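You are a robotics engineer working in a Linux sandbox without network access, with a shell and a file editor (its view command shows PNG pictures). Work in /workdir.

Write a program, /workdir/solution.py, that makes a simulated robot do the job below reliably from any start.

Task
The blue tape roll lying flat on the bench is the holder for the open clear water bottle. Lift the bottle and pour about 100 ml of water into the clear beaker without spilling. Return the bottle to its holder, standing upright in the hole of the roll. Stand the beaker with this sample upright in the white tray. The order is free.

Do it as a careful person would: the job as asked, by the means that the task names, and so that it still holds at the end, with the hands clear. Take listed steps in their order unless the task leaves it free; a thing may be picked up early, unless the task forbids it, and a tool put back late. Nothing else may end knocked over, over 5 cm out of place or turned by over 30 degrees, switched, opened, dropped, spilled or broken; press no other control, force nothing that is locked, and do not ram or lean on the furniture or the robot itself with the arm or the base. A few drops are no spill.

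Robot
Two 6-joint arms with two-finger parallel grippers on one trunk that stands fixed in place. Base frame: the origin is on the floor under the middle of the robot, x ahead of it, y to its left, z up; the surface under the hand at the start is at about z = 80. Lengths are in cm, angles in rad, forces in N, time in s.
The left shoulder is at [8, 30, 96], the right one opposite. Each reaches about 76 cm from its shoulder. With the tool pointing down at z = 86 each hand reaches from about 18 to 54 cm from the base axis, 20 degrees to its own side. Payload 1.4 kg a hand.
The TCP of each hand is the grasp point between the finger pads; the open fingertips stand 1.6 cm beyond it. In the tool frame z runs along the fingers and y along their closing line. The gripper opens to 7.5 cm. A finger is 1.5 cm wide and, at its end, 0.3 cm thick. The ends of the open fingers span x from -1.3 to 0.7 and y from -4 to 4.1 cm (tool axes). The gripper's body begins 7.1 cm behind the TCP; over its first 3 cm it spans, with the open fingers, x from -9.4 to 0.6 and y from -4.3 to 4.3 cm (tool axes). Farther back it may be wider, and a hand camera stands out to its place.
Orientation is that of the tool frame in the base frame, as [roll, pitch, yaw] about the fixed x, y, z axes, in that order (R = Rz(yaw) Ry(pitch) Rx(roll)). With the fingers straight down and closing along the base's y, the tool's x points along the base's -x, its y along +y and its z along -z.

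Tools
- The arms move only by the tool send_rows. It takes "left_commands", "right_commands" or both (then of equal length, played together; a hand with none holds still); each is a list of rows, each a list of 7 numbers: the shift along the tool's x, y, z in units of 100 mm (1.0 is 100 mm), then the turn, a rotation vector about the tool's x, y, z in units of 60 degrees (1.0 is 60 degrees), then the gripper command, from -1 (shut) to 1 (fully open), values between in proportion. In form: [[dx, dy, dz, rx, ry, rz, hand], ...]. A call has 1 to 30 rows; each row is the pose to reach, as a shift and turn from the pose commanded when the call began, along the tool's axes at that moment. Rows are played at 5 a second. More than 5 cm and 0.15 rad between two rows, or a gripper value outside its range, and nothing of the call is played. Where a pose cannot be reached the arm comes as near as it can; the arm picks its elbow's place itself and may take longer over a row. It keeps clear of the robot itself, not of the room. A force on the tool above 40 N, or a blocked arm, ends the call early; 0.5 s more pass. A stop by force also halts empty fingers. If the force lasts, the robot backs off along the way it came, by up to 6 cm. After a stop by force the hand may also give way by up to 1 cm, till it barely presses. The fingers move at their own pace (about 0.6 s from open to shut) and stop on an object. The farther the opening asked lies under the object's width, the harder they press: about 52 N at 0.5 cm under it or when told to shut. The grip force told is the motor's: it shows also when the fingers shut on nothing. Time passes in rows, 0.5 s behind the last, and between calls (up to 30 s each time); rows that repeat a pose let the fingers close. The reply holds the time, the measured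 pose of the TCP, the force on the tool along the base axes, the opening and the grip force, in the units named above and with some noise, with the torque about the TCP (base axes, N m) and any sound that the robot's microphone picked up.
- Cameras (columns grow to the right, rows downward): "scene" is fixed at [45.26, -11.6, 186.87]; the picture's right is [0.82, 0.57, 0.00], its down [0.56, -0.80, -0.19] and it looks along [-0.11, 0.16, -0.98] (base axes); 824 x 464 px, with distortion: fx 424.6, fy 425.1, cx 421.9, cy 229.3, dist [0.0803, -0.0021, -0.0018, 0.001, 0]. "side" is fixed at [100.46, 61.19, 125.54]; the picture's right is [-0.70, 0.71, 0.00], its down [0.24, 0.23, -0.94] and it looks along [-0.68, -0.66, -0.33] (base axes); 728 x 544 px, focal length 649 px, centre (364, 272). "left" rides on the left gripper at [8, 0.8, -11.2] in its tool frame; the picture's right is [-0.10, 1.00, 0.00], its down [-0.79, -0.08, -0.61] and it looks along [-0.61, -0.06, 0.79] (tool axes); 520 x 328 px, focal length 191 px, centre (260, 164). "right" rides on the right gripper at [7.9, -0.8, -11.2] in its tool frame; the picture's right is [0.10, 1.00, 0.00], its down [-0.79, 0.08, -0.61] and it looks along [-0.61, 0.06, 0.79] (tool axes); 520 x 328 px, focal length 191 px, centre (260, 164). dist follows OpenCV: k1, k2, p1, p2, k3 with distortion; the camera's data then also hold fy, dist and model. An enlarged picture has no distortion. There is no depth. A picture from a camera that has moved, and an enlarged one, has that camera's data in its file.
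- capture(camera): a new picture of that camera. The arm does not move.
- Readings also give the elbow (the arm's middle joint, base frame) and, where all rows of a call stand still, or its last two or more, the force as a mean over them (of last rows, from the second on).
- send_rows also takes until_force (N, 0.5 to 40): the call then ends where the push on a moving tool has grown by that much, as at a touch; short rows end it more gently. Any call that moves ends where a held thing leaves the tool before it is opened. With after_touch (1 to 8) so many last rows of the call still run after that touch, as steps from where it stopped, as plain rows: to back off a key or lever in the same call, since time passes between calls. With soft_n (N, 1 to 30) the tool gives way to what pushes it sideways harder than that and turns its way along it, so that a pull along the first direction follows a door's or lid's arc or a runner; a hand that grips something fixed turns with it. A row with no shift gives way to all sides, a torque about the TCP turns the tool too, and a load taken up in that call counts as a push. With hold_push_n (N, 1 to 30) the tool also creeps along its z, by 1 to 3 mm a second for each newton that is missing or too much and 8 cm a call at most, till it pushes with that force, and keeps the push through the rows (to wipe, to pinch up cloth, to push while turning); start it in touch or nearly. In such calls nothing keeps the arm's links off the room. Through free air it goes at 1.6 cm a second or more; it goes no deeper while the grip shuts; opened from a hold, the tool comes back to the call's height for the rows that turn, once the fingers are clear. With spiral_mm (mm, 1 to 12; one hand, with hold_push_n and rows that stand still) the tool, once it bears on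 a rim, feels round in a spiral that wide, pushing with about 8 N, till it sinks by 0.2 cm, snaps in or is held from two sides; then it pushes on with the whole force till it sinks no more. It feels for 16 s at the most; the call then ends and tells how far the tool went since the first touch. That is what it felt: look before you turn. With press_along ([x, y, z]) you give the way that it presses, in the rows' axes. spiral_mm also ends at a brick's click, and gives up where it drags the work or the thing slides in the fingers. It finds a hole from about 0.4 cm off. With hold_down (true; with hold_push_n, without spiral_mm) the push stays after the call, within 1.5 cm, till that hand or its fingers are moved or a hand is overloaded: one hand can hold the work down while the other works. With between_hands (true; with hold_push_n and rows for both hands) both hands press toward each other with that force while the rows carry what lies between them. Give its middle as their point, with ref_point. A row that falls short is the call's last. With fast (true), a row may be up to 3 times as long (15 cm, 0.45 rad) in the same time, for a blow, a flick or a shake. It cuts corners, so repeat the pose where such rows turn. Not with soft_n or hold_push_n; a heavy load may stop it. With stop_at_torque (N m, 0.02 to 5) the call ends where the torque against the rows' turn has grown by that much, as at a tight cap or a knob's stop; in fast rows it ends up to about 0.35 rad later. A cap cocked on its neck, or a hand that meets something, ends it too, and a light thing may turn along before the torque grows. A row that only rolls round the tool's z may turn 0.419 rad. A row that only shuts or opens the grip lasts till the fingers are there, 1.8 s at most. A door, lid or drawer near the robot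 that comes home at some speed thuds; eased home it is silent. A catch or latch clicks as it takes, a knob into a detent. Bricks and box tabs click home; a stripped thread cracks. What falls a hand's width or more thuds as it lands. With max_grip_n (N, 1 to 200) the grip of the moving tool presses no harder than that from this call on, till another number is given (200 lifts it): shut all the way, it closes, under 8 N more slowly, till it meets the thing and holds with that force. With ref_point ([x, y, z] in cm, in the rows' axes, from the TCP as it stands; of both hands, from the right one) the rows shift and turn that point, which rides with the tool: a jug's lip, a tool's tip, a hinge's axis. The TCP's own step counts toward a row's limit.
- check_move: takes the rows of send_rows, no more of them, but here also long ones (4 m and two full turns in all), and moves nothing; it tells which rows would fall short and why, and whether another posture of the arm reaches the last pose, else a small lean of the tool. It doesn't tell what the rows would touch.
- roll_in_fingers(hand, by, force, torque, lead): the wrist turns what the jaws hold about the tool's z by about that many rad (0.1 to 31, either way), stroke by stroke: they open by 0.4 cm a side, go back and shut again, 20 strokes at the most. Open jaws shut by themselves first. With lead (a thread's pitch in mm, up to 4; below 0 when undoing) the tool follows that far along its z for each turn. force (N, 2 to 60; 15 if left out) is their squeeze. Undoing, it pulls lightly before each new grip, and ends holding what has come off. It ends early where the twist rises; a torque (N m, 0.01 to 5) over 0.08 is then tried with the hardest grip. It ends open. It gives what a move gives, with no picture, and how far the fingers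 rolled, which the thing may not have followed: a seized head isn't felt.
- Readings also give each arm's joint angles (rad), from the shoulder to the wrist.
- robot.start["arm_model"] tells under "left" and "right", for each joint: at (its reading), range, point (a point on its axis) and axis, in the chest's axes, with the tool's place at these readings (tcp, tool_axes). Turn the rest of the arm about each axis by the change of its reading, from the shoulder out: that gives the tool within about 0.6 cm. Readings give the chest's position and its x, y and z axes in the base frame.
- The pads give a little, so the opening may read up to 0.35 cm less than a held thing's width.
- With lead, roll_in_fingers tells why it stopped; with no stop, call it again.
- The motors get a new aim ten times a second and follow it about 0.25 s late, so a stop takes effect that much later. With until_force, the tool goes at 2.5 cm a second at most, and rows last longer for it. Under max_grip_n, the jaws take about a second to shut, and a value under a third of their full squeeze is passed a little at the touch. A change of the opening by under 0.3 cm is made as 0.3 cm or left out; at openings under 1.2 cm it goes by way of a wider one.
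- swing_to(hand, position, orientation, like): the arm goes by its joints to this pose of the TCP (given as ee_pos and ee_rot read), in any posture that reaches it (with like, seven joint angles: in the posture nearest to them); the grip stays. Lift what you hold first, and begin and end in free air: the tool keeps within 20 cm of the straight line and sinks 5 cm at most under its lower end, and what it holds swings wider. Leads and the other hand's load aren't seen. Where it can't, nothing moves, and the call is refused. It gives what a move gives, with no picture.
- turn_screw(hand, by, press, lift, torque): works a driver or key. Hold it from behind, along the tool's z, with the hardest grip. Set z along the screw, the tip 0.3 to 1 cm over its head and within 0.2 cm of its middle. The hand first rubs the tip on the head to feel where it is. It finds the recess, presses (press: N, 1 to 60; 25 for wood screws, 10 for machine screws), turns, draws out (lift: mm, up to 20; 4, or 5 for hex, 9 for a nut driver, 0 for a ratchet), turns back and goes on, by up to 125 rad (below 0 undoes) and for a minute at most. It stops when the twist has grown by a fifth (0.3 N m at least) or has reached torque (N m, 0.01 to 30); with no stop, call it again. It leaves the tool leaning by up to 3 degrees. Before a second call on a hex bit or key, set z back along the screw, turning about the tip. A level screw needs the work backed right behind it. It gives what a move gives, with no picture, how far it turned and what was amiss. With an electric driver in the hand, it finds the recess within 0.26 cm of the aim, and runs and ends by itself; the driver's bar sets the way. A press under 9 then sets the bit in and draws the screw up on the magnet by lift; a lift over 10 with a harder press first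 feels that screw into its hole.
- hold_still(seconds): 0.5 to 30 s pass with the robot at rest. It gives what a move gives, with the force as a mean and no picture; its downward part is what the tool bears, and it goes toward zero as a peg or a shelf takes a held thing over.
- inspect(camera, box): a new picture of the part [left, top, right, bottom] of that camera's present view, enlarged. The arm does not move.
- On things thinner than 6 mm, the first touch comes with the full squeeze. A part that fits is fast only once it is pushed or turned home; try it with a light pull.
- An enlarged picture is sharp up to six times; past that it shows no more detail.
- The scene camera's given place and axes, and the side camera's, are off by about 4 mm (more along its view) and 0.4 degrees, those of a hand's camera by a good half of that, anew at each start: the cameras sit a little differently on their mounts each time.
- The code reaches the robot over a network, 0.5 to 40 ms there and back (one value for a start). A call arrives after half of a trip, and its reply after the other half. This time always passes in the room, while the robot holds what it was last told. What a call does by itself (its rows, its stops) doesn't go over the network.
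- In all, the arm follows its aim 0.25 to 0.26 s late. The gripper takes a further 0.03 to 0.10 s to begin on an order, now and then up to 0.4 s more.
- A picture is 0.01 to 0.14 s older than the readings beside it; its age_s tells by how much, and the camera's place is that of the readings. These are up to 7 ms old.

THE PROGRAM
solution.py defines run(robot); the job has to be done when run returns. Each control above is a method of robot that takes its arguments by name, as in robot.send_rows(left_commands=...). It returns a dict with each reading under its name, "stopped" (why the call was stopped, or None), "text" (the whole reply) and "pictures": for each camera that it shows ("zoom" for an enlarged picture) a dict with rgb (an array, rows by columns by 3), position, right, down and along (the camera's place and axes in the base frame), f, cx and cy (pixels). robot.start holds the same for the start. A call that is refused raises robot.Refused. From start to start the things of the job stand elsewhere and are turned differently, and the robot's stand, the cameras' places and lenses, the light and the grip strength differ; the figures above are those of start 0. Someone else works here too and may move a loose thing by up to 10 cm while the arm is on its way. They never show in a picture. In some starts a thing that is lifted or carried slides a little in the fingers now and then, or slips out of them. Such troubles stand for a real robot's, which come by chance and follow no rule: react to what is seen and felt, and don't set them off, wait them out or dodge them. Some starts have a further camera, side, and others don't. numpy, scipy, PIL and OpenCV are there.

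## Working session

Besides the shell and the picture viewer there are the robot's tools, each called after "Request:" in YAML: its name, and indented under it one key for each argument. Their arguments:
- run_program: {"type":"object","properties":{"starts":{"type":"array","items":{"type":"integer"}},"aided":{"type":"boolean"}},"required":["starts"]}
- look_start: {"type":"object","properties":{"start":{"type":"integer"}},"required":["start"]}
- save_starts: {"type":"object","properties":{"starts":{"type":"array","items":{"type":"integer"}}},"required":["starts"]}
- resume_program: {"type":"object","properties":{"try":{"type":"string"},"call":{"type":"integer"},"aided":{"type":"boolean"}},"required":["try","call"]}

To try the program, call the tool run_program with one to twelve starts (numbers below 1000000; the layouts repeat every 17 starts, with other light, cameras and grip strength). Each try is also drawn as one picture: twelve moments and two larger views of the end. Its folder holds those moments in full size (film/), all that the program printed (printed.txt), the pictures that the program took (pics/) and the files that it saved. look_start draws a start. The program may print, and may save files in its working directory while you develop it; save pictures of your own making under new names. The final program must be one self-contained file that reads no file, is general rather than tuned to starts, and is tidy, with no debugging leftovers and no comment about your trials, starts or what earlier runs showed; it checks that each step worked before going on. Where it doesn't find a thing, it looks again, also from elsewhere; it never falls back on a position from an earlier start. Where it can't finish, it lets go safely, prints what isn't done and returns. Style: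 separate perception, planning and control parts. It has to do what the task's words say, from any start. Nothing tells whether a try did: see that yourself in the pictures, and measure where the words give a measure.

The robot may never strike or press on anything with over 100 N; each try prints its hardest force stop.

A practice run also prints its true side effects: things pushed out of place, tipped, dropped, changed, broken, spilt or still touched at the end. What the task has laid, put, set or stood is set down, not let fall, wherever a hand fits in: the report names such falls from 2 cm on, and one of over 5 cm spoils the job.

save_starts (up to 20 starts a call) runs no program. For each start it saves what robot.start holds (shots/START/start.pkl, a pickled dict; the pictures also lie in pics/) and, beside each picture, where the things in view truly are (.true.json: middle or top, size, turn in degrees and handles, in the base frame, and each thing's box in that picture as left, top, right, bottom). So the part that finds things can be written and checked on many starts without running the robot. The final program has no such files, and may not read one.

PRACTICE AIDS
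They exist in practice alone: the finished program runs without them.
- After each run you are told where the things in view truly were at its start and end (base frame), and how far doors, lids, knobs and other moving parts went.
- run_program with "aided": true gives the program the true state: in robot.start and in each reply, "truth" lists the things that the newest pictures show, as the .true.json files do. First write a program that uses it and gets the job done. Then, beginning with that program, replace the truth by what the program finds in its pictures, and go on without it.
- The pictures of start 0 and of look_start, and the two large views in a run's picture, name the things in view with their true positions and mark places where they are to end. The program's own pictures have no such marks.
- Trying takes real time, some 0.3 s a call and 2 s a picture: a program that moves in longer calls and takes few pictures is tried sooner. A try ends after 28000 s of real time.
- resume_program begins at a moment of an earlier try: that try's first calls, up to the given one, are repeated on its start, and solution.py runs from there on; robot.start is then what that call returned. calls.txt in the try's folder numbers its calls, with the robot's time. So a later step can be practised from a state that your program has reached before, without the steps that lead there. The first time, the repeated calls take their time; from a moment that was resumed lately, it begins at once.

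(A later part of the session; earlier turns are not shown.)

```bash
cd /workdir; cat src/f_job.py; cat harness.py; cat mk.sh sub.py
```

```text
# ======================================================================================================
# Control: the job
# ======================================================================================================

ATTEMPTS = 3
ML_A_DEGREE = 15.0      # what runs out of the bottle as it is tipped further
WATER_WEIGHT = 0.0098   # N a ml


class Job:
    """The right hand pours while the left one's camera watches the level; then the left hand moves the beaker."""

    def __init__(self, robot):
        self.robot = robot
        self.scene = Camera(robot, "scene")
        self.pourer, self.helper = Arm(robot, "right"), Arm(robot, "left")
        self.roll = Thing("tape roll", roll_outlines, roll_outlines, None, ROLL_RADIUS, ROLL_HEIGHT)
        self.bottle = Thing("bottle", collar_outlines, standing_bottle_outlines, held_bottle_outlines,
                            BOTTLE_RADIUS, BOTTLE_HEIGHT)
        self.beaker = Thing("beaker", rim_outlines, beaker_outlines, beaker_outlines, BEAKER_RADIUS + 0.5, BEAKER_HEIGHT)
        self.tray = Thing("tray", tray_outlines, tray_outlines, None, 9.0, TRAY_HEIGHT, tuple(deg(range(0, 180, 5))))
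        self.loads = {self.pourer: self.bottle, self.helper: self.beaker}
        self.volume = 0.0       # in the beaker
        self.sampled = False

    # ---- where things are ----

    def standing_things(self):
        held = [thing for arm, thing in self.loads.items() if arm.held is not None]
        return [thing for thing in (self.roll, self.bottle, self.beaker, self.tray) if thing not in held]

    def search(self, thing, camera, view):
        return thing.search(camera, view, [self.roll] if thing is self.beaker else [])

    def survey(self, from_hands):
        """Find all that is not in a hand."""
        view = self.scene.look()
        for thing in self.standing_things():
            thing.pose = self.search(thing, self.scene, view)
        for thing in self.standing_things():
            if thing.pose is None and from_hands:
                thing.pose = self.search_from_hands(thing)

    def search_from_hands(self, thing):
        for arm in (arm for arm in self.loads if arm.held is None):
            for across in (25, 0):
                middle = spot((50, arm.side * across))
                arm.move(watching_pose(arm, middle, arm.heading_to(middle), 34, 16, deg(75)))
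                for known in self.standing_things():
                    if known.pose is not None and distance(known.foot, middle) < 22:
                        arm.calibrate(known)
                pose = self.search(thing, arm, arm.look())
                if pose is not None:
                    self.stand_by(arm)
                    return pose
            self.stand_by(arm)
        return None

    def need(self, *things):
        for thing in things:
            if thing.pose is None:
                raise Trouble(f"the {thing.name} is not to be seen")

    def confirm(self, thing):
        """Make sure, as far as the camera above can see, that a thing has not been moved."""
        pose, seen = thing.close_look(self.scene, thing.pose)
        if seen < 0.45:
            pose = self.search(thing, self.scene, self.scene.look())
        if pose is not None and distance(pose[:3, 3], thing.foot) > 0.5:
            raise Trouble(f"the {thing.name} has been moved")

    def sight(self, arm, thing, *others):
        """Set the hand right by what its own camera sees of a thing."""
        if not arm.calibrate(thing, *others):
            raise Trouble(f"the {arm.name} hand does not see the {thing.name} where it stood")

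    def line_up(self, arm, pose, *landmarks):
        """Go to a pose near a thing, and correct by sight till the hand is truly there."""
        for _ in range(4):
            arm.move(pose, pace=5, within=0.12)
            self.sight(arm, *landmarks)
            if distance(arm.pose()[:2, 3], pose[:2, 3]) < 0.17:
                break

    def bottle_in_roll(self):
        if self.pourer.held is not None or self.bottle.pose is None or self.roll.pose is None:
            return False
        return distance(self.bottle.foot, self.roll.foot) < 0.9

    def beaker_in_tray(self):
        if self.helper.held is not None or self.beaker.pose is None or self.tray.pose is None:
            return False
        return bool(np.all(abs(apply(inverse(self.tray.pose), self.beaker.foot)[:2]) < TRAY_HALF - BEAKER_RADIUS - 0.5))

    def not_done(self):
        steps = (("the sample is not poured", self.sampled), ("the bottle is not in its roll", self.bottle_in_roll()),
                 ("the beaker is not in the tray", self.beaker_in_tray()))
        return [words for words, done in steps if not done]

    # ---- moves that both hands make ----

    def stand_by(self, arm, swing=0.45):
        """Take the arm out of the way of the things and of the camera above."""
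        if arm.held is not None:
            arm.move(*carrying_aside_poses(arm, swing), pace=10)
            return
        if arm.grip < 1:
            arm.release()
        arm.move(*leaving_poses(arm, swing), pace=10)

    def take(self, arm, style, landmarks, weight, force, yaw_cost=lambda yaw: 0.0):
        """Grasp the arm's thing from the side and lift it."""
        thing = self.loads[arm]
        avoid = [other for other in self.standing_things() if other not in landmarks]
        yaw = side_yaw(arm, lambda yaw: grasp_pose(thing, style, yaw), avoid, yaw_cost)
        above = grasp_pose(thing, style, yaw, 10, thing.height + 4 - style[0], deg(50) - style[1])
        for pose in (above, grasp_pose(thing, style, yaw, 8, 2), grasp_pose(thing, style, yaw, 5.5)):
            arm.move(pose, pace=10, within=0.3)
            self.confirm(thing)
            self.sight(arm, *landmarks)
        self.line_up(arm, grasp_pose(thing, style, yaw, 3.5), *landmarks)
        self.confirm(thing)
        arm.play(arm.route([grasp_pose(thing, style, yaw)], pace=4))
        arm.set_grip(-1, force)
        if not arm.holds():
            raise Trouble(f"the fingers missed the {thing.name}")
        here = arm.pose()
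        arm.held = inverse(here) @ make_pose(thing.foot, turn(yaw * UP))
        arm.held[1, 3] -= apply(arm.held, style[0] * UP)[1]
        arm.load_point = apply(arm.held, 0.6 * style[0] * UP)
        arm.shift_load(shifted(here, 0.5 * UP), weight)
        arm.set_load(weight, 0.5)
        arm.move(shifted(here, 4 * UP), pace=4, within=0.3)
        arm.review_hold(thing)
        arm.move(shifted(here, 7 * UP), pace=6)

    def set_down(self, arm, foot, yaw):
        """Lower the load till the surface bears it, and let go if it stands at the right height."""
        arm.play(arm.route([carrying_pose(arm.held, foot + 0.8 * UP, yaw)], pace=3))
        weight = arm.weight
        for depth in (0.3, 1.0, 1.7):
            arm.shift_load(carrying_pose(arm.held, foot - depth * UP, yaw), 0.0)
            height = (arm.pose() @ arm.held)[2, 3] - foot[2]
            if height > -depth - 0.1:
                break
        if height > 1.4:
            arm.shift_load(carrying_pose(arm.held, foot + (height + 1) * UP, yaw), weight)
            raise Trouble(f"the {self.loads[arm].name} met something on its way down")
        arm.release()

    # ---- pouring ----

    def watch_beaker(self):
        """Bring the left hand's camera to where it sees the beaker's walls."""
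        arm, beaker = self.helper, self.beaker
        for station in beaker_watching_poses(arm, beaker, self.tray):
            arm.move(station, within=0.3)
            self.confirm(beaker)
            self.sight(arm, beaker)
        self.sight(arm, beaker)

    def watch_pour(self, least, most):
        """Note the water in the beaker, which is between these volumes, and where the bottle's neck truly is."""
        bottle = self.pourer.pose() @ self.pourer.held
        neck = circle(bottle, 3.0, COLLAR_HEIGHT, full_circle(8))[0]
        view = self.helper.look(np.vstack([self.beaker.hull(self.beaker.pose, 0.5), neck]))
        seen = beaker_seen(view, self.beaker.pose)
        self.beaker_shows = self.beaker_shows or seen
        if seen < 0.65 * self.beaker_shows:
            raise Trouble("the beaker is no longer under the bottle")
        offset = collar_offset(view, bottle)
        self.neck_offset = self.neck_offset if offset is None else offset
        volume, plain = water_seen(view, self.beaker.pose, least, most)
        if plain > 0.35:
            self.pourer.set_load(self.pourer.weight - (volume - self.volume) * WATER_WEIGHT)
            self.volume = volume
        return plain > 0.35

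    def pour(self):
        arm, foot = self.pourer, self.beaker.foot
        radial = arm.heading_to(foot)
        swing = best_yaw(arm, foot, lambda yaw: [pouring_pose(arm, arm.held, foot, deg(t), yaw - radial) for t in (50, 94)],
                         offsets=range(-30, 31, 5)) - radial
        self.neck_offset, self.beaker_shows = np.zeros(3), None

        def pose(tilt):
            return shifted(pouring_pose(arm, arm.held, foot, deg(tilt), swing), -self.neck_offset)

        arm.move(*map(pose, (8, 20, 32, 44, 56)), pace=10, within=0.3)
        self.confirm(self.beaker)
        self.watch_pour(-20, 170)
        tilt = 56
        for _ in range(5):
            while self.volume < SAMPLE_ML - 5 and tilt < 96:
                step = 6 if tilt < 66 else np.clip(0.7 * (SAMPLE_ML - self.volume) / ML_A_DEGREE, 0.3, 2.2)
                tilt += step
                arm.move(pose(tilt), pace=6, hold=10 * (tilt > 66))
                if not self.watch_pour(self.volume - 12, self.volume + 25 + 1.5 * step * ML_A_DEGREE):
                    break
            arm.move(*map(pose, (max(tilt - 10, 56), 56)), pace=12, hold=10)
            self.watch_pour(-20, 170)
            if self.volume > SAMPLE_ML - 10 or tilt >= 96:
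                break
            arm.move(*map(pose, (max(tilt - 10, 56), tilt - 3)), pace=6)
        self.sampled = self.volume > 0.85 * SAMPLE_ML
        arm.move(*map(pose, (44, 32, 20, 8)), pace=10)
        self.helper.look(self.beaker.hull(self.beaker.pose, 0.3))

    # ---- putting away ----

    def take_bottle(self):
        if self.pourer.held is None:
            self.need(self.bottle)
            landmarks = [self.roll, self.bottle] if self.bottle_in_roll() else [self.bottle]
            self.take(self.pourer, BOTTLE_GRASP, landmarks, 2.7 - self.volume * WATER_WEIGHT, 40)

    def take_beaker(self):
        if self.helper.held is None:
            spout = spout_bearing(self.scene.look(self.beaker.hull(self.beaker.pose, 2.5)), self.beaker.pose)
            self.take(self.helper, BEAKER_GRASP, [self.beaker], 1.1 + self.volume * WATER_WEIGHT, 25, spout_cost(spout))

    def return_bottle(self):
        arm, roll = self.pourer, self.roll
        yaw = side_yaw(arm, lambda yaw: carrying_pose(arm.held, roll.foot, yaw), [self.beaker])
        arm.move(carrying_pose(arm.held, roll.foot + 7 * UP, yaw), pace=10, within=0.3)
        arm.review_hold(self.bottle)
        arm.move(carrying_pose(arm.held, roll.foot + 4.2 * UP, yaw), pace=5, within=0.2)
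        self.sight(arm, roll)
        arm.review_hold(self.bottle)
        self.line_up(arm, carrying_pose(arm.held, roll.foot + 3.3 * UP, yaw), roll)
        self.set_down(arm, roll.foot, yaw)

    def stand_beaker(self):
        arm, tray = self.helper, self.tray
        floor = tray.foot + TRAY_FLOOR * UP
        yaw = side_yaw(arm, lambda yaw: carrying_pose(arm.held, floor, yaw), [self.bottle])
        arm.move(raised_pose(arm, 10), *(carrying_pose(arm.held, floor + up * UP, yaw) for up in (10, 5.5)), pace=10, within=0.3)
        self.confirm(tray)
        self.sight(arm, tray)
        arm.review_hold(self.beaker)
        arm.move(carrying_pose(arm.held, floor + 2.5 * UP, yaw), pace=5, within=0.2)
        self.set_down(arm, floor, yaw)

    # ---- the whole ----

    def work(self):
        """Do the steps that are left."""
        if not self.sampled:
            self.need(self.beaker, self.roll)
            self.watch_beaker()
            self.take_bottle()
            self.pour()
        if not self.bottle_in_roll():
            self.need(self.roll)
            self.take_bottle()
            self.return_bottle()
            self.stand_by(self.pourer)
        if self.sampled and not self.beaker_in_tray():
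            self.need(self.beaker, self.tray)
            self.take_beaker()
            self.stand_beaker()

    def put_away(self, arm):
        """Stand what the hand still holds on a free part of the bench, and withdraw."""
        if arm.held is not None:
            place = free_place(self.loads[arm], self.standing_things())
            yaw = side_yaw(arm, lambda yaw: carrying_pose(arm.held, place, yaw), self.standing_things())
            arm.move(*(carrying_pose(arm.held, place + up * UP, yaw) for up in (11.5, 2.5)), pace=8)
            self.set_down(arm, place, yaw)
        self.stand_by(arm)

    def tried(self, step, *arguments):
        try:
            step(*arguments)
        except (Trouble, self.robot.Refused) as trouble:
            print("Trouble:", trouble)

    def do(self):
        """Look at what is left to do and do it, till a look shows all done. Returns what is not."""
        for attempt in range(ATTEMPTS + 1):
            for arm in self.loads:
                self.tried(self.stand_by, arm, 0.9 if attempt % 3 == 2 else 0.45)
            self.tried(self.survey, attempt >= 2)
            if attempt == ATTEMPTS or not self.not_done():
                break
            self.tried(self.work)
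        left = self.not_done()
        for arm in self.loads if left else ():
            self.tried(self.put_away, arm)
        return left


def run(robot):
    job = Job(robot)
    left = job.do()
    print(f"Not done: {'; '.join(left)}." if left else f"Done, with {job.volume:.0f} ml in the beaker.")


# ---- development harness (never part of the final program) ----
import pickle as _pk, sys as _sys
class _Rec:
    def __init__(s, r):
        s._r=r; s.start=r.start; s.Refused=r.Refused; s.log=[('start',{},s._strip(r.start))]; s.pos={}
    def _strip(s,rep):
        d={k:v for k,v in rep.items() if k!='pictures'}
        d['pictures']={c:{k:v for k,v in p.items() if k!='rgb'} for c,p in rep.get('pictures',{}).items()}
        return d
    def __getattr__(s,n):
        def call(**kw):
            rep=getattr(s._r,n)(**kw); s.log.append((n,kw,s._strip(rep)))
            if rep.get('stopped'): note('STOP',rep['stopped'])
            extra=[l for l in rep['text'].split('\n') if 'sound' in l or 'heard' in l or 'reach' in l]
            if extra: note('TEXT',extra)
            for t in rep.get('truth',[]):
                if 'centre' in t and t['name'] in _N.values():
                    old=s.pos.get(t['name']);s.pos[t['name']]=t['centre']
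                    if old and n!='send_rows' and distance(old,t['centre'])>1.5 and t['foot_top_z'][0]<80.1: note('MOVED?',t['name'],old,t['centre'])
            return rep
        return call
_R=None;_J=None;_X=[]
_N={'tape roll':'masking tape','bottle':'rinse water bottle','beaker':'lab beaker','tray':'weighing tray'}
def truth(name):
    for n,kw,rep in _R.log[::-1]:
        for t in rep.get('truth',[]):
            if t['name']==_N[name] and 'centre' in t: return t
def note(*a):
    with np.printoptions(precision=2,suppress=True,linewidth=200):
        print(f'[{len(_R.log)-1}]',*[round(float(v),2) if isinstance(v,(float,np.floating)) else v for v in a],file=open('trace.txt','a'))
def _vs(name,P):
    t=truth(name)
    if not t: return ''
    h={'bottle':8.4,'beaker':4.75}.get(name,0);d=apply(P,h*UP)-t['centre']
    return f"vs[{d[0]:+.2f} {d[1]:+.2f}"+(f" {d[2]:+.2f}] tilt {np.degrees(np.arccos(min(1,P[2,2]))):.1f}/{t['tilt']}" if h else ']')
_last=[None];_view=[None]
_fo=fit_outlines
def fit_outlines(*a,**k):
    _last[0]=_fo(*a,**k);return _last[0]
_fw=fit_widely
def fit_widely(*a,**k):
    _last[0]=_fw(*a,**k);_last.append(a[3]);return _last[0]
def _wrap(cls,name,after):
    if not hasattr(cls,name): return
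    f=getattr(cls,name)
    def g(s,*a,**k):
        r=f(s,*a,**k);after(s,r,*a,**k);return r
    setattr(cls,name,g)
def _before(cls,name,fn):
    f=getattr(cls,name)
    def g(s,*a,**k):
        fn(s,*a,**k);return f(s,*a,**k)
    setattr(cls,name,g)
def _keep(tag,view,**k): _X.append(dict(tag=tag,call=len(_R.log)-1,pose=view.pose,**k))
def _time(): return [l[2]['time'] for l in _R.log if 'time' in l[2]][-1]
_wrap(Arm,'look',lambda s,r,*a:_view.__setitem__(0,r))
_wrap(Thing,'close_look',lambda s,r,c,p:note(c.name,s.name,r[0][:2,3],r[1],_vs(s.name,r[0])))
def _cal(s,r,*things):
    view=_view[0]
    note('cal',s.name,things[0].name,r,np.array(_last[0].seen),'reach',_last[-1],np.degrees(s.error[:6]),s.pose()[:3,3]-s.pose(np.zeros(9))[:3,3],'d',(s.pose()@s.mount)[:3,3]-view.eye)
    _keep('cal',view,after=s.pose()@s.mount,things={t.name:t.pose for t in things},ok=r,hand=s.pose(),held=s.held)
_wrap(Arm,'calibrate',_cal)
_before(Arm,'review_hold',lambda s,t:setattr(s,'_held0',s.held))
def _rev(s,r,thing):
    f=_last[0];note('hold',thing.name,np.array(f.seen),f.values[:3],np.degrees(f.values[3:]),'W',s.weight,'open',s.opening,_vs(thing.name,s.pose()@s.held))
    _keep('hold',_view[0],name=thing.name,thing=s.pose()@s.held,before=s.pose()@s._held0,hand=s.pose())
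_wrap(Arm,'review_hold',_rev)
_ws=water_seen;_w=[None]
def water_seen(view,beaker,*a,**k):
    r=_ws(view,beaker,*a,**k);P=_J.pourer.pose()@_J.pourer.held if _J.pourer.held is not None else np.eye(4)
    _keep('water',view,beaker=beaker,bottle=P);_w[0]=r;return r
_wrap(Job,'watch_pour',lambda s,r,*a:note('pour t',_time(),s.neck_offset,np.array(_w[0]),s.volume,'W',s.pourer.weight,_vs('bottle',s.pourer.pose()@s.pourer.held)))
_sb=spout_bearing
def spout_bearing(v,p):
    r=_sb(v,p);t=truth('beaker');note('spout',np.degrees(r)%360,t and (t['yaw']+180)%360);return r
_sy=side_yaw
def side_yaw(arm,f,*a):
    r=_sy(arm,f,*a);note('yaw',arm.name,np.degrees(r),'off',np.degrees(r-arm.heading_to(f(0)[:3,3])));return r
def _rel(s):
    if s.held is not None: note('release',s.name,(s.pose()@s.held)[:3,3],'open',s.opening,'t',_time())
_before(Arm,'release',_rel)
_wrap(Arm,'set_grip',lambda s,r,g,f:note('grip',s.name,g,s.opening,s.squeeze))
_before(Job,'work',lambda s:note('WORK',s.not_done(),'t',_time()))
_ti=Trouble.__init__
Trouble.__init__=lambda s,*a:(note('TROUBLE',*a),_ti(s,*a))[1]
_wrap(Job,'__init__',lambda s,r,robot:globals().__setitem__('_J',s))
_run=run
def run(robot):
    global _R
    _R=_Rec(robot)
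    try: _run(_R)
    finally: _pk.dump(_R.log,open('log.pkl','wb'));_pk.dump(_X,open('views.pkl','wb'))
#!/bin/bash
cd /workdir; cat src/[a-f]_*.py > final.py
if [ "$1" = final ]; then cp final.py solution.py; else cat final.py harness.py > solution.py; fi
python3 -c "import ast;ast.parse(open('/workdir/solution.py').read())" && wc -l final.py
def sub(path, old, new):
    path='/workdir/'+path
    s=open(path).read(); assert s.count(old)==1,(path,old[:60],s.count(old)); open(path,'w').write(s.replace(old,new))
def between(path, a, b, new):
    path='/workdir/'+path
    s=open(path).read(); assert s.count(a)==1,(a,s.count(a)); i=s.index(a); j=s.index(b,i+1) if b else len(s); open(path,'w').write(s[:i]+new+s[j:])
```

```bash
cd /workdir; ls runs; for s in 1 3 8 12; do echo == $s; grep -E "pour|TROUBLE" runs/014_start$s/trace.txt | cut -c1-170; done
```

```text
002_start0
003_start5
003_start8
004_start0
004_start2
004_start4
005_start0
006_start0
006_start2
007_start0
008_start0
008_start1
008_start8
009_start1
010_start1
011_start2
011_start8
012_start1
012_start2
013_start1
013_start2
014_start1
014_start12
014_start3
014_start8
== 1
[7] WORK ['the sample is not poured', 'the beaker is not in the tray'] t 10.4
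[37] pour t 48.1 [ 0.48  0.12 -0.44] [0.   0.76] 0.0 W 2.67 vs[+0.13 +0.01 +0.18] tilt 56.2/56
[39] pour t 49.9 [ 0.45  0.04 -0.47] [0.   0.75] 0.0 W 2.67 vs[+0.17 -0.04 +0.20] tilt 61.7/62
[41] pour t 53.6 [ 0.36  0.04 -0.57] [0.   0.73] 0.0 W 2.67 vs[+0.22 -0.12 +0.26] tilt 68.1/68
[43] pour t 56.8 [ 0.28  0.18 -0.58] [0.   0.72] 0.0 W 2.67 vs[+0.26 -0.23 +0.29] tilt 70.3/70
[45] pour t 59.9 [ 0.3   0.16 -0.59] [0.   0.73] 0.0 W 2.67 vs[+0.25 -0.31 +0.35] tilt 72.4/72
[47] pour t 63.1 [ 0.23  0.18 -0.63] [0.   0.73] 0.0 W 2.67 vs[+0.30 -0.24 +0.37] tilt 74.8/75
[49] pour t 66.3 [ 0.2   0.23 -0.64] [0.   0.75] 0.0 W 2.67 vs[+0.35 -0.26 +0.32] tilt 76.9/77
[51] pour t 69.5 [ 0.12  0.3  -0.63] [0.   0.76] 0.0 W 2.67 vs[+0.35 -0.31 +0.38] tilt 79.0/79
[53] pour t 72.6 [-0.07  0.41 -0.62] [0.   0.72] 0.0 W 2.67 vs[+0.35 -0.30 +0.40] tilt 81.4/81
[55] pour t 75.7 [-0.2   0.51 -0.65] [0.   0.73] 0.0 W 2.67 vs[+0.38 -0.30 +0.42] tilt 83.6/84
[57] pour t 78.9 [-0.17  0.48 -0.7 ] [0.   0.48] 0.0 W 2.67 vs[+0.40 -0.31 +0.46] tilt 85.7/86
[59] pour t 82.1 [-0.12  0.32 -0.74] [39.4   0.76] 39.4 W 2.28 vs[+0.30 -0.06 +0.46] tilt 88.0/88
[61] pour t 85.3 [-0.1   0.25 -0.75] [68.61  0.58] 68.61 W 2.0 vs[+0.28 -0.00 +0.42] tilt 90.2/90
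[63] pour t 88.5 [-0.07  0.2  -0.75] [91.15  0.68] 91.15 W 1.78 vs[+0.26 -0.01 +0.40] tilt 91.5/91
[65] pour t 91.6 [-0.06  0.21 -0.76] [102.83   0.63] 102.83 W 1.66 vs[+0.33 -0.02 +0.49] tilt 91.8/92
[67] pour t 97.4 [ 0.45  0.28 -0.47] [102.     0.97] 102.0 W 1.67 vs[+0.18 -0.27 +0.25] tilt 56.0/56
== 3
[7] WORK ['the sample is not poured', 'the beaker is not in the tray'] t 10.3
[43] pour t 51.6 [-0.11 -0.2  -0.06] [0.   0.53] 0.0 W 2.55 vs[+0.15 +0.32 +0.02] tilt 56.2/57
[45] pour t 53.4 [ 0.11 -0.33 -0.16] [0.   0.62] 0.0 W 2.55 vs[+0.14 +0.30 +0.06] tilt 62.3/63
[47] pour t 57.0 [ 0.08 -0.32 -0.19] [0.   0.65] 0.0 W 2.55 vs[+0.17 +0.30 +0.09] tilt 68.2/69
[49] pour t 60.2 [ 0.07 -0.31 -0.23] [0.   0.65] 0.0 W 2.55 vs[+0.21 +0.30 +0.16] tilt 70.2/71
[51] pour t 63.3 [ 0.11 -0.3  -0.25] [0.  0.6] 0.0 W 2.55 vs[+0.24 +0.22 +0.10] tilt 72.3/73
[53] pour t 66.3 [ 0.1  -0.29 -0.28] [0.   0.61] 0.0 W 2.55 vs[+0.22 +0.20 +0.08] tilt 74.7/75
[55] pour t 69.4 [ 0.08 -0.31 -0.3 ] [0.  0.6] 0.0 W 2.55 vs[+0.26 +0.22 +0.16] tilt 76.8/78
[57] pour t 72.5 [ 0.04 -0.27 -0.32] [0.   0.61] 0.0 W 2.55 vs[+0.27 +0.16 +0.13] tilt 79.2/80
[59] pour t 75.7 [ 0.04 -0.3  -0.31] [0.  0.6] 0.0 W 2.55 vs[+0.20 +0.32 +0.11] tilt 81.3/82
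[61] pour t 78.8 [-0.05 -0.28 -0.39] [0.   0.63] 0.0 W 2.55 vs[+0.24 +0.27 +0.15] tilt 83.5/84
[63] pour t 82.0 [-0.04 -0.26 -0.37] [10.18  0.36] 10.18 W 2.45 vs[+0.24 +0.26 +0.21] tilt 85.7/86
[65] pour t 85.1 [-0.1  -0.28 -0.37] [40.23  0.58] 40.23 W 2.16 vs[+0.22 +0.28 +0.18] tilt 87.8/89
[67] pour t 88.3 [-0.17 -0.24 -0.37] [70.28  0.53] 70.28 W 1.86 vs[+0.22 +0.32 +0.15] tilt 90.0/91
[69] pour t 91.4 [-0.19 -0.2  -0.38] [91.98  0.43] 91.98 W 1.65 vs[+0.23 +0.27 +0.15] tilt 91.4/92
[71] pour t 94.4 [-0.18 -0.2  -0.39] [106.17   0.44] 106.17 W 1.51 vs[+0.23 +0.30 +0.15] tilt 91.8/93
[73] pour t 100.2 [-0.04 -0.13 -0.16] [104.5    0.71] 104.5 W 1.53 vs[+0.25 +0.05 +0.03] tilt 56.0/57
== 8
[7] WORK ['the sample is not poured', 'the beaker is not in the tray'] t 10.3
[42] pour t 46.0 [ 0.21 -0.38 -0.79] [0.   0.52] 0.0 W 2.34 vs[+0.10 +0.22 +0.33] tilt 55.9/57
[44] pour t 47.9 [ 0.14 -0.37 -0.84] [0.   0.59] 0.0 W 2.34 vs[+0.23 +0.18 +0.44] tilt 62.0/63
[46] pour t 51.6 [ 0.07 -0.3  -0.92] [0.   0.55] 0.0 W 2.34 vs[+0.32 -0.03 +0.50] tilt 68.0/69
[48] pour t 54.6 [ 0.02 -0.29 -0.89] [0.   0.56] 0.0 W 2.34 vs[+0.27 +0.09 +0.42] tilt 70.4/71
[50] pour t 57.8 [-0.02 -0.26 -0.89] [0.   0.56] 0.0 W 2.34 vs[+0.23 +0.11 +0.46] tilt 72.4/73
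[52] pour t 60.9 [-0.14 -0.24 -0.9 ] [0.   0.57] 0.0 W 2.34 vs[+0.26 +0.13 +0.52] tilt 74.4/75
[54] pour t 64.0 [-0.26 -0.17 -0.91] [0.   0.54] 0.0 W 2.34 vs[+0.28 +0.17 +0.56] tilt 76.8/78
[56] pour t 67.1 [-0.42 -0.07 -0.91] [0.   0.56] 0.0 W 2.34 vs[+0.40 +0.04 +0.50] tilt 78.8/80
[58] pour t 70.2 [-0.38 -0.09 -0.96] [0.   0.55] 0.0 W 2.34 vs[+0.36 +0.04 +0.52] tilt 81.2/82
[60] pour t 73.4 [-0.36 -0.21 -0.99] [0.   0.41] 0.0 W 2.34 vs[+0.20 +0.26 +0.60] tilt 83.6/84
[62] pour t 76.5 [-0.3  -0.24 -1.03] [29.38  0.43] 29.38 W 2.05 vs[+0.17 +0.24 +0.59] tilt 86.0/87
[64] pour t 79.7 [-0.27 -0.26 -1.  ] [54.42  0.63] 54.42 W 1.8 vs[+0.26 +0.22 +0.60] tilt 87.8/89
[66] TROUBLE the beaker is no longer under the bottle
[74] WORK ['the sample is not poured', 'the bottle is not in its roll', 'the beaker is not in the tray'] t 105.7
[89] pour t 124.8 [ 0.24 -0.45 -0.76] [88.64  0.71] 88.64 W 1.47 vs[+0.07 +0.20 +0.33] tilt 55.9/57
[91] pour t 126.9 [ 0.22 -0.47 -0.81] [89.48  0.76] 89.48 W 1.46 vs[+0.09 +0.16 +0.41] tilt 61.9/63
[93] pour t 130.6 [ 0.14 -0.48 -0.87] [88.64  0.72] 88.64 W 1.47 vs[+0.21 +0.17 +0.47] tilt 67.9/69
[95] pour t 133.6 [ 0.12 -0.35 -0.87] [89.48  0.74] 89.48 W 1.46 vs[+0.26 +0.11 +0.45] tilt 68.6/70
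[97] pour t 136.5 [ 0.11 -0.26 -0.86] [89.48  0.73] 89.48 W 1.46 vs[+0.23 +0.00 +0.40] tilt 68.9/70
[99] pour t 139.5 [ 0.1  -0.28 -0.89] [89.48  0.73] 89.48 W 1.46 vs[+0.33 -0.04 +0.43] tilt 69.4/70
[101] pour t 142.4 [ 0.06 -0.27 -0.88] [89.48  0.76] 89.48 W 1.46 vs[+0.28 +0.07 +0.48] tilt 69.7/71
[103] pour t 145.3 [ 0.05 -0.3  -0.9 ] [89.48  0.75] 89.48 W 1.46 vs[+0.30 +0.12 +0.45] tilt 70.2/71
[105] pour t 148.2 [ 0.09 -0.36 -0.87] [89.48  0.75] 89.48 W 1.46 vs[+0.19 +0.14 +0.48] tilt 70.7/72
[107] pour t 151.2 [ 0.11 -0.36 -0.89] [89.48  0.75] 89.48 W 1.46 vs[+0.15 +0.18 +0.44] tilt 71.6/73
[109] pour t 154.1 [ 0.04 -0.37 -0.91] [89.48  0.74] 89.48 W 1.46 vs[+0.16 +0.24 +0.46] tilt 72.1/73
[111] pour t 157.1 [ 0.01 -0.3  -0.88] [89.48  0.73] 89.48 W 1.46 vs[+0.21 +0.14 +0.51] tilt 72.9/74
[113] pour t 160.0 [-0.06 -0.25 -0.9 ] [89.48  0.75] 89.48 W 1.46 vs[+0.32 -0.03 +0.42] tilt 73.0/74
[115] pour t 163.0 [-0.08 -0.25 -0.9 ] [88.64  0.75] 88.64 W 1.47 vs[+0.34 -0.01 +0.45] tilt 73.3/74
[117] pour t 165.9 [-0.08 -0.25 -0.9 ] [89.48  0.73] 89.48 W 1.46 vs[+0.30 +0.01 +0.48] tilt 73.7/75
[119] pour t 168.9 [-0.09 -0.26 -0.89] [89.48  0.72] 89.48 W 1.46 vs[+0.32 +0.08 +0.51] tilt 74.2/75
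[121] pour t 171.8 [-0.11 -0.28 -0.88] [88.64  0.73] 88.64 W 1.47 vs[+0.30 +0.06 +0.48] tilt 74.8/76
[123] pour t 174.8 [-0.14 -0.25 -0.87] [88.64  0.74] 88.64 W 1.47 vs[+0.33 +0.07 +0.43] tilt 75.3/76
[125] pour t 177.8 [-0.19 -0.18 -0.89] [88.64  0.72] 88.64 W 1.47 vs[+0.35 +0.05 +0.51] tilt 76.0/77
[127] pour t 180.8 [-0.18 -0.23 -0.91] [89.48  0.74] 89.48 W 1.46 vs[+0.20 +0.17 +0.52] tilt 76.5/77
[129] pour t 183.7 [-0.2  -0.2  -0.89] [88.64  0.73] 88.64 W 1.47 vs[+0.23 +0.06 +0.52] tilt 77.1/78
[131] pour t 186.7 [-0.22 -0.21 -0.9 ] [88.64  0.72] 88.64 W 1.47 vs[+0.24 +0.11 +0.48] tilt 77.6/78
[133] pour t 189.6 [-0.26 -0.2  -0.88] [88.64  0.73] 88.64 W 1.47 vs[+0.29 +0.11 +0.47] tilt 78.1/79
[135] pour t 192.6 [-0.31 -0.17 -0.89] [88.64  0.72] 88.64 W 1.47 vs[+0.23 +0.11 +0.52] tilt 78.6/80
[137] pour t 195.6 [-0.32 -0.18 -0.89] [88.64  0.72] 88.64 W 1.47 vs[+0.24 +0.18 +0.50] tilt 79.4/80
[139] pour t 198.5 [-0.4  -0.13 -0.92] [88.64  0.72] 88.64 W 1.47 vs[+0.35 +0.03 +0.54] tilt 79.8/81
[141] pour t 201.5 [-0.39 -0.12 -0.93] [88.64  0.7 ] 88.64 W 1.47 vs[+0.36 +0.01 +0.51] tilt 80.2/81
[143] pour t 204.4 [-0.4  -0.14 -0.93] [89.48  0.7 ] 89.48 W 1.46 vs[+0.33 +0.11 +0.56] tilt 81.1/82
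[145] pour t 207.4 [-0.42 -0.16 -0.94] [89.48  0.7 ] 89.48 W 1.46 vs[+0.28 +0.10 +0.53] tilt 81.3/82
[147] pour t 210.4 [-0.44 -0.14 -0.93] [89.48  0.71] 89.48 W 1.46 vs[+0.32 +0.12 +0.46] tilt 81.8/83
[149] pour t 213.3 [-0.38 -0.15 -0.96] [89.48  0.71] 89.48 W 1.46 vs[+0.34 +0.07 +0.47] tilt 82.1/83
[151] pour t 216.3 [-0.31 -0.29 -0.97] [89.48  0.72] 89.48 W 1.46 vs[+0.22 +0.21 +0.53] tilt 82.6/84
[153] pour t 219.3 [-0.34 -0.26 -0.97] [88.64  0.72] 88.64 W 1.47 vs[+0.22 +0.21 +0.56] tilt 83.1/84
[155] pour t 222.2 [-0.27 -0.28 -0.94] [89.48  0.7 ] 89.48 W 1.46 vs[+0.23 +0.24 +0.47] tilt 83.9/85
[157] pour t 225.2 [-0.29 -0.28 -0.97] [89.48  0.71] 89.48 W 1.46 vs[+0.20 +0.23 +0.53] tilt 84.3/85
[159] pour t 228.1 [-0.31 -0.27 -0.98] [88.64  0.71] 88.64 W 1.47 vs[+0.23 +0.20 +0.54] tilt 84.9/86
[161] pour t 231.1 [-0.34 -0.28 -0.98] [88.64  0.73] 88.64 W 1.47 vs[+0.19 +0.19 +0.55] tilt 85.3/86
[163] pour t 234.0 [-0.32 -0.29 -0.98] [88.64  0.72] 88.64 W 1.47 vs[+0.23 +0.23 +0.51] tilt 85.9/87
[165] pour t 237.0 [-0.32 -0.3  -0.98] [88.64  0.73] 88.64 W 1.47 vs[+0.26 +0.26 +0.54] tilt 86.1/87
[167] pour t 239.9 [-0.32 -0.31 -1.  ] [88.64  0.72] 88.64 W 1.47 vs[+0.28 +0.18 +0.54] tilt 86.9/88
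[169] pour t 242.9 [-0.29 -0.33 -0.99] [88.64  0.74] 88.64 W 1.47 vs[+0.28 +0.23 +0.58] tilt 87.2/88
[171] pour t 245.9 [-0.26 -0.33 -1.02] [88.64  0.72] 88.64 W 1.47 vs[+0.21 +0.22 +0.53] tilt 88.2/89
[173] pour t 248.9 [-0.25 -0.35 -1.01] [88.64  0.71] 88.64 W 1.47 vs[+0.24 +0.27 +0.54] tilt 88.4/89
[175] pour t 251.8 [-0.24 -0.35 -1.01] [88.64  0.7 ] 88.64 W 1.47 vs[+0.26 +0.20 +0.59] tilt 88.9/90
[177] pour t 254.8 [-0.22 -0.37 -1.02] [92.82  0.73] 92.82 W 1.43 vs[+0.16 +0.27 +0.56] tilt 89.7/91
[179] pour t 257.7 [-0.22 -0.37 -1.02] [96.16  0.75] 96.16 W 1.39 vs[+0.23 +0.22 +0.57] tilt 89.7/91
[181] pour t 263.3 [ 0.16 -0.27 -0.82] [96.16  0.69] 96.16 W 1.39 vs[+0.31 -0.00 +0.40] tilt 55.7/57
== 12
[7] WORK ['the sample is not poured', 'the beaker is not in the tray'] t 10.4
[48] pour t 51.3 [-0.08 -0.25 -0.29] [0.   0.51] 0.0 W 2.48 vs[+0.37 -0.49 +0.38] tilt 56.0/56
[50] pour t 53.3 [-0.09 -0.21 -0.34] [0.  0.5] 0.0 W 2.48 vs[+0.39 -0.53 +0.39] tilt 62.1/62
[52] pour t 57.0 [-0.22 -0.01 -0.35] [0.   0.55] 0.0 W 2.48 vs[+0.54 -0.64 +0.38] tilt 68.2/68
[54] pour t 60.1 [-0.26  0.02 -0.42] [0.   0.53] 0.0 W 2.48 vs[+0.59 -0.76 +0.40] tilt 69.9/70
[56] pour t 63.2 [-0.25  0.01 -0.42] [0.   0.51] 0.0 W 2.48 vs[+0.57 -0.70 +0.41] tilt 72.2/72
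[58] pour t 66.3 [-0.24  0.02 -0.47] [0.  0.5] 0.0 W 2.48 vs[+0.62 -0.81 +0.42] tilt 74.4/74
[60] pour t 69.4 [-0.24  0.01 -0.48] [0.  0.5] 0.0 W 2.48 vs[+0.60 -0.70 +0.41] tilt 76.7/76
[62] pour t 72.5 [-0.25 -0.04 -0.46] [0.   0.47] 0.0 W 2.48 vs[+0.61 -0.71 +0.48] tilt 79.0/79
[64] pour t 75.7 [-0.2  -0.16 -0.48] [0.   0.45] 0.0 W 2.48 vs[+0.41 -0.52 +0.48] tilt 81.0/81
[66] pour t 78.8 [-0.25 -0.2  -0.43] [0.   0.51] 0.0 W 2.48 vs[+0.46 -0.51 +0.41] tilt 83.5/83
[68] pour t 82.0 [-0.25 -0.19 -0.48] [25.21  0.39] 25.21 W 2.23 vs[+0.43 -0.45 +0.48] tilt 86.1/86
[70] pour t 85.1 [-0.29 -0.15 -0.49] [42.74  0.63] 42.74 W 2.06 vs[+0.48 -0.50 +0.52] tilt 88.1/88
[72] pour t 88.2 [-0.29 -0.13 -0.49] [72.78  0.39] 72.78 W 1.77 vs[+0.47 -0.53 +0.47] tilt 90.3/90
[74] pour t 91.4 [-0.27 -0.13 -0.49] [96.16  0.43] 96.16 W 1.54 vs[+0.46 -0.52 +0.49] tilt 91.4/91
[76] pour t 96.9 [-0.08 -0.02 -0.38] [91.98  0.67] 91.98 W 1.58 vs[+0.53 -0.73 +0.38] tilt 56.1/56
```

```bash
cd /workdir; cat dev.py t6.py t12.py t14.py; cat runs/014_start8/trace.txt | grep -v pour | cut -c1-220
```

```text
import pickle,json,glob,os,cv2,numpy as np
np.set_printoptions(precision=2,suppress=True,linewidth=200)
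def src(*names):
    g={}
    exec(''.join(open('/workdir/src/'+n).read() for n in names),g);return g
def loadpic(path):
    p=json.load(open(path[:-4]+'.json'));p['rgb']=cv2.imread(path)[:,:,::-1].copy();return p
def draw(view,outlines,s=2,col=(0,0,255),im=None):
    if im is None: im=cv2.resize(view.rgb[:,:,::-1],None,fx=s,fy=s,interpolation=cv2.INTER_CUBIC)
    for o in outlines:
        for q in o.view.project(o.points):
            cv2.circle(im,(int((q[0]+.5)*s*4-2),int((q[1]+.5)*s*4-2)),5,col,-1,cv2.LINE_AA,2)
    return im
def shot_truth(s):
    out={}
    for f in sorted(glob.glob(f'/workdir/shots/{s}/pics/*.true.json')):
        T=json.load(open(f));T=T if isinstance(T,list) else T.get('things',T)
        for t in T:
            if 'centre' in t: out[{'weighing tray':'tray','lab beaker':'beaker','rinse water bottle':'bottle','masking tape':'roll'}.get(t['name'],t['name'])]=t
    return out
def views(run):
    L=pickle.load(open(run+'/log.pkl','rb'));X=pickle.load(open(run+'/views.pkl','rb'))
    files=sorted(glob.glob(run+'/pics/*.png'));files=[f for f in files if not os.path.basename(f).startswith('000')]
    calls=[i for i,l in enumerate(L) if i and l[2]['pictures']];m=dict(zip(calls,files))
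    for x in X:
        c=max(k for k in calls if k<=x['call']);x['file']=m[c];x['truth']={t['name']:t for t in L[c][2].get('truth',[]) if 'centre' in t}
    return X,L,m
def vw(g,x,key='pose'): return g['View'](loadpic(x['file'])).placed(x[key])
from dev import *
import sys
from mont import mont
g=src('a_geometry.py','b_vision.py','c_things.py');globals().update(g)
OL={'tape roll':roll_outlines,'bottle':standing_bottle_outlines,'beaker':beaker_outlines,'tray':tray_outlines}
ims=[]
for a in sys.argv[3:]:
    run,cs=a.split(':');X,L,m=views(glob.glob('runs/'+run+'*')[0])
    for x in X:
        if str(x['call']) in cs.split(','):
            if x['tag']=='cal':
                v=vw(g,x);im=draw(v,[o for n,p in x['things'].items() for o in OL[n](v,p)],2,(0,200,0))
                v=vw(g,x,'after');im=draw(v,[o for n,p in x['things'].items() for o in OL[n](v,p)],2,im=im)
            elif x['tag']=='hold':
                v=vw(g,x);im=draw(v,{'bottle':held_bottle_outlines,'beaker':beaker_outlines}[x['name']](v,x['thing']),2)
            else:
                v=vw(g,x);im=draw(v,beaker_outlines(v,x['beaker']),2)
            ims.append(im)
mont(ims,int(sys.argv[1]),'v/a.png',int(sys.argv[2]))
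from dev import *
import sys
from mont import mont
g=src('a_geometry.py','b_vision.py','c_things.py');globals().update(g)
ims=[]
for a in sys.argv[3:]:
    run,cs=a.split(':');X,L,m=views(glob.glob('runs/'+run+'*')[0])
    W=[x for x in X if x['tag']=='water']
    for c in map(int,cs.split(',')):
        x=min(W,key=lambda x:abs(x['call']-c));v=View(loadpic(m[c])).placed(x['pose'])
        px=v.project(Thing(0,0,0,0,3.6,9.5).hull(x['beaker'],.4));lo=px.min(0).astype(int);hi=px.max(0).astype(int)
        im=v.rgb[max(lo[1],0):hi[1],lo[0]:hi[0],::-1];im=cv2.resize(im,(300,450),interpolation=cv2.INTER_CUBIC)[::-1,::-1].copy()
        cv2.putText(im,f'{run[4:]}:{c} %.0f %.2f'%water_seen(v,x['beaker'],-20,200),(3,16),0,.55,(0,0,255),2);ims.append(im)
mont(ims,int(sys.argv[1]),'v/a.png',int(sys.argv[2]))
from dev import *
import sys
g=src('a_geometry.py','b_vision.py','c_things.py');globals().update(g)
H=np.arange(-0.5,7.0,0.025);VOL=(H-BEAKER_FLOOR)*np.pi*BEAKER_BORE**2
def prof(v,beaker,name,sig,con):
    out=[]
    for wall,way in ((0,-1),(np.pi,1)):
        ang=bearing(v.eye-beaker[:3,3])+wall+np.linspace(-1.15,1.15,60)
        p=circle(beaker,BEAKER_BORE,0,ang)[0]+H[:,None,None]*UP
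        l=v.sample(name,v.project(p))
        rise=np.nan_to_num(2.5*sig*way*ndimage.gaussian_filter(l,(sig,1.0 if name=='red' else 0),order=(1,0)))
        out.append(np.clip(rise/con,-.3,1).mean(1))
    return out
def comb(a,slosh=False):
    if not slosh: return ndimage.gaussian_filter1d(sum(ndimage.maximum_filter1d(x,5) for x in a)/2,2)
    return np.max([(np.roll(a[0],t)+np.roll(a[1],-t))/2*(1-.0015*t*t) for t in range(-10,11)],0)
def comb2(a,w):
    return np.max([((1-w)*np.maximum(np.roll(a[0],t),np.roll(a[1],-t))+w*np.minimum(np.roll(a[0],t),np.roll(a[1],-t)))*(1-.0015*t*t) for t in range(-10,11)],0)
def top2(s,hi=175):
    s=np.where((VOL<hi)&(VOL>3),s,-1);b=np.argmax(s);s2=np.where(abs(VOL-VOL[b])>20,s,-1);c=np.argmax(s2)
    return f'{VOL[b]:4.0f} {s[b]:.2f} ({VOL[c]:4.0f} {s2[c]:.2f})'
for run in sys.argv[1:]:
    X,L,m=views(run);W=[x for x in X if x['tag']=='water'];last=None
    for k,x in enumerate(W):
        v=vw(g,x);f=cv2.GaussianBlur(v.rgb.astype(np.float32),(0,0),0.6)+10
        v._maps['red']=np.log(2*f[...,0]/(f[...,1]+f[...,2]))
        a=prof(v,x['beaker'],'light',4,.08);t=prof(v,x['beaker'],'red',6,.04)
        both=[(p+q)/2 for p,q in zip(a,t)]
        vol=VOL[np.argmax(comb(a)*(VOL<175))]
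        if last is not None and abs(vol-last)<2 and k<len(W)-1: continue
        last=vol
        print(run[5:],x['call'],'| Bs',top2(comb(both,1)),'| .75',top2(comb2(both,.75)),'| min',top2(comb2(both,1)),'| near',top2(both[0]))
[4] scene tape roll [ 43.33 -13.76] 0.82 vs[-0.17 +0.24]
[5] scene bottle [ 42.87 -13.78] 1.0 vs[-0.13 +0.22 +0.00] tilt 0.0/0
[6] scene beaker [41.07  7.91] 0.94 vs[-0.23 -0.09 +0.05] tilt 0.0/0
[7] scene tray [43.78 20.98] 0.82 vs[-0.12 -0.12]
[9] scene beaker [41.06  7.92] 0.94 vs[-0.24 -0.08 +0.05] tilt 0.0/0
[10] cal left beaker True [0.88 0.95 0.62] reach 7.71 [-0.07  0.16  0.04  3.14 -0.45  0.84] [-0.63  0.51 -0.03] d [-0.21  0.19  0.56]
[12] scene beaker [41.06  7.91] 0.94 vs[-0.24 -0.09 +0.05] tilt 0.0/0
[13] cal left beaker True [0.59 0.82 0.84] reach 2.01 [-0.11  0.08 -0.01  3.84 -0.72 -0.88] [-0.33  0.57 -0.77] d [ 0.4   0.3  -0.06]
[14] cal left beaker True [0.66 0.84 0.81] reach 0.83 [-0.11  0.1  -0.04  3.91 -0.72 -0.94] [-0.3   0.56 -0.78] d [ 0.03 -0.01  0.01]
[14] yaw right 23.76 off 0.0
[16] scene bottle [ 42.87 -13.78] 1.0 vs[-0.13 +0.22 +0.00] tilt 0.0/0
[17] cal right tape roll True [0.62 0.74 0.69 0.81] reach 8.05 [ 0.2  -0.19 -0.25 -1.    0.93 -6.36] [0.17 0.22 0.63] d [ 0.47 -0.46  0.4 ]
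[19] scene bottle [ 42.87 -13.78] 1.0 vs[-0.13 +0.22 +0.00] tilt 0.0/0
[20] cal right tape roll True [0.65 0.79 0.   0.69] reach 2.05 [ 0.24 -0.07  0.05 -1.8   1.04 -5.64] [-0.27  0.28  0.85] d [-0.43  0.2   0.03]
[22] scene bottle [ 42.87 -13.78] 1.0 vs[-0.13 +0.22 +0.00] tilt 0.0/0
[23] cal right tape roll True [0.6  0.79 0.   0.23] reach 1.02 [ 0.23 -0.08  0.06 -1.78  1.07 -5.49] [-0.27  0.29  0.85] d [-0.01  0.03  0.  ]
[26] cal right tape roll True [0.6  0.79 0.   0.17] reach 0.78 [ 0.25 -0.04  0.05 -1.72  1.12 -5.45] [-0.29  0.34  0.82] d [-0.02  0.06 -0.02]
[27] scene bottle [ 42.87 -13.78] 1.0 vs[-0.13 +0.22 +0.00] tilt 0.0/0
[29] grip right -1 6.69 32.4
[33] hold bottle [0.93 0.82] [ 0.06 -0.    0.05] [-0.13 -0.48  0.3 ] W 2.41 open 6.69 vs[-0.23 +0.13 -0.09] tilt 0.8/0
[37] scene beaker [41.07  7.9 ] 0.3 vs[-0.23 -0.10 +0.05] tilt 0.0/0
[39] scene beaker [41.29  0.59] 0.41 vs[-0.01 -7.41 +0.05] tilt 0.0/0
[40] scene beaker [53.67 39.02] 0.2 vs[+12.37 +31.02 +0.05] tilt 0.0/0
[41] scene beaker [30.04 22.45] 0.31 vs[-11.26 +14.45 +0.05] tilt 0.0/0
[66] TROUBLE the beaker is no longer under the bottle
[72] scene tape roll [ 43.14 -13.84] 1.0 vs[-0.16 +0.26]
[73] scene beaker [41.06  7.91] 0.94 vs[-0.24 -0.09 +0.05] tilt 0.0/0
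[74] scene tray [43.78 20.98] 0.8 vs[-0.12 -0.12]
[76] scene beaker [41.06  7.91] 0.94 vs[-0.24 -0.09 +0.05] tilt 0.0/0
[77] cal left beaker True [0.91 0.82 0.56] reach 2.14 [-0.09  0.05 -0.05  3.85 -0.58 -0.88] [-0.41  0.6  -0.2 ] d [-0.02 -0.06  0.02]
[79] scene beaker [41.06  7.91] 0.94 vs[-0.24 -0.09 +0.05] tilt 0.0/0
[80] cal left beaker True [0.67 0.66 0.44] reach 1.96 [-0.09  0.06 -0.07  4.03 -0.68 -1.37] [-0.27  0.53 -0.79] d [ 0.06  0.07 -0.  ]
[81] cal left beaker True [0.7  0.77 0.62] reach 0.84 [-0.09  0.06 -0.07  3.98 -0.71 -1.35] [-0.21  0.47 -0.8 ] d [ 0.06 -0.05 -0.03]
[84] scene beaker [41.07  7.9 ] 0.31 vs[-0.23 -0.10 +0.05] tilt 0.0/0
[86] scene beaker [30.85 22.2 ] 0.38 vs[-10.45 +14.20 +0.05] tilt 0.0/0
[87] scene beaker [41.2  0.6] 0.31 vs[-0.10 -7.40 +0.05] tilt 0.0/0
[88] scene beaker [53.95 39.04] 0.19 vs[+12.65 +31.04 +0.05] tilt 0.0/0
[183] yaw right 23.55 off 0.0
[186] hold bottle [0.89 0.76] [ 0.   -0.01  0.01] [-0.02 -0.35  0.04] W 1.39 open 6.69 vs[-0.11 +0.08 -0.04] tilt 0.6/1
[190] cal right tape roll True [0.43 0.52] reach 1.02 [ 0.19 -0.    0.1  -1.69  0.91 -5.46] [-0.26  0.25  0.75] d [ 0.05 -0.14 -0.04]
[191] hold bottle [0.93 0.89] [ 0.   -0.   -0.03] [-0.02 -0.02  0.05] W 1.39 open 6.69 vs[-0.18 +0.02 -0.08] tilt 0.2/1
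[196] cal right tape roll True [0.44 0.53] reach 0.76 [ 0.17  0.01  0.1  -1.73  0.89 -5.35] [-0.21  0.2   0.76] d [ 0.05 -0.03 -0.01]
[198] release right [ 43.32 -13.81  79.91] open 6.69 t 281.8
[199] grip right 1 7.5 0.0
[202] spout 36.0 36.0
[202] yaw left -17.22 off 15.0
[204] scene beaker [41.06  7.91] 0.94 vs[-0.24 -0.09 +0.05] tilt 0.0/0
[205] cal left beaker True [0.53 0.62 0.75] reach 1.29 [-0.07  0.07 -0.05  3.97 -0.93 -0.71] [-0.19  0.5  -0.91] d [-0.15 -0.17 -0.01]
[207] scene beaker [41.06  7.91] 0.94 vs[-0.24 -0.09 +0.05] tilt 0.0/0
[208] cal left beaker True [0.41 0.73 0.47] reach 1.5 [-0.08  0.09  0.07  4.07 -1.01 -1.29] [-0.04  0.49 -1.2 ] d [-0.04  0.24  0.08]
[210] scene beaker [41.06  7.91] 0.94 vs[-0.24 -0.09 +0.05] tilt 0.0/0
[211] cal left beaker True [0.34 0.5  0.56] reach 0.89 [-0.1   0.04  0.32  4.1  -1.07 -1.32] [-0.21  0.62 -1.22] d [-0.13  0.19  0.05]
[218] cal left beaker True [0.41 0.46 0.44] reach 0.76 [-0.09  0.11  0.31  4.29 -1.16 -0.97] [-0.3   0.52 -1.33] d [-0.08 -0.08 -0.04]
[219] scene beaker [41.06  7.91] 0.94 vs[-0.24 -0.09 +0.05] tilt 0.0/0
[221] grip left -1 6.93 21.0
[224] hold beaker [0.49 0.61 1.  ] [-0.03 -0.04  0.24] [-0.39  2.61  0.56] W 1.76 open 6.93 vs[+0.03 -0.35 +0.01] tilt 2.2/0
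[225] yaw left -13.45 off 0.0
[228] scene tray [43.7  20.92] 0.75 vs[-0.20 -0.18]
[229] cal left tray True [0.58] reach 1.41 [-0.12  0.2   0.1   3.71 -1.21 -1.97] [-0.16  0.12 -1.24] d [0.3  0.42 0.06]
[230] hold beaker [0.55 0.45 0.59] [0.   0.03 0.04] [-0.1  -0.27  0.14] W 1.85 open 6.93 vs[+0.24 -0.37 -0.02] tilt 1.8/3
[233] release left [43.94 20.96 80.3 ] open 6.93 t 321.3
[234] grip left 1 7.5 0.0
[239] scene tape roll [ 43.14 -13.82] 0.83 vs[-0.16 +0.28]
[240] scene bottle [ 43.27 -13.72] 1.0 vs[-0.13 +0.28 +0.00] tilt 0.0/0
[241] scene beaker [43.48 21.33] 0.94 vs[-0.32 +0.03 -0.35] tilt 0.0/0
[242] scene tray [43.74 20.95] 0.91 vs[-0.16 -0.15]
```

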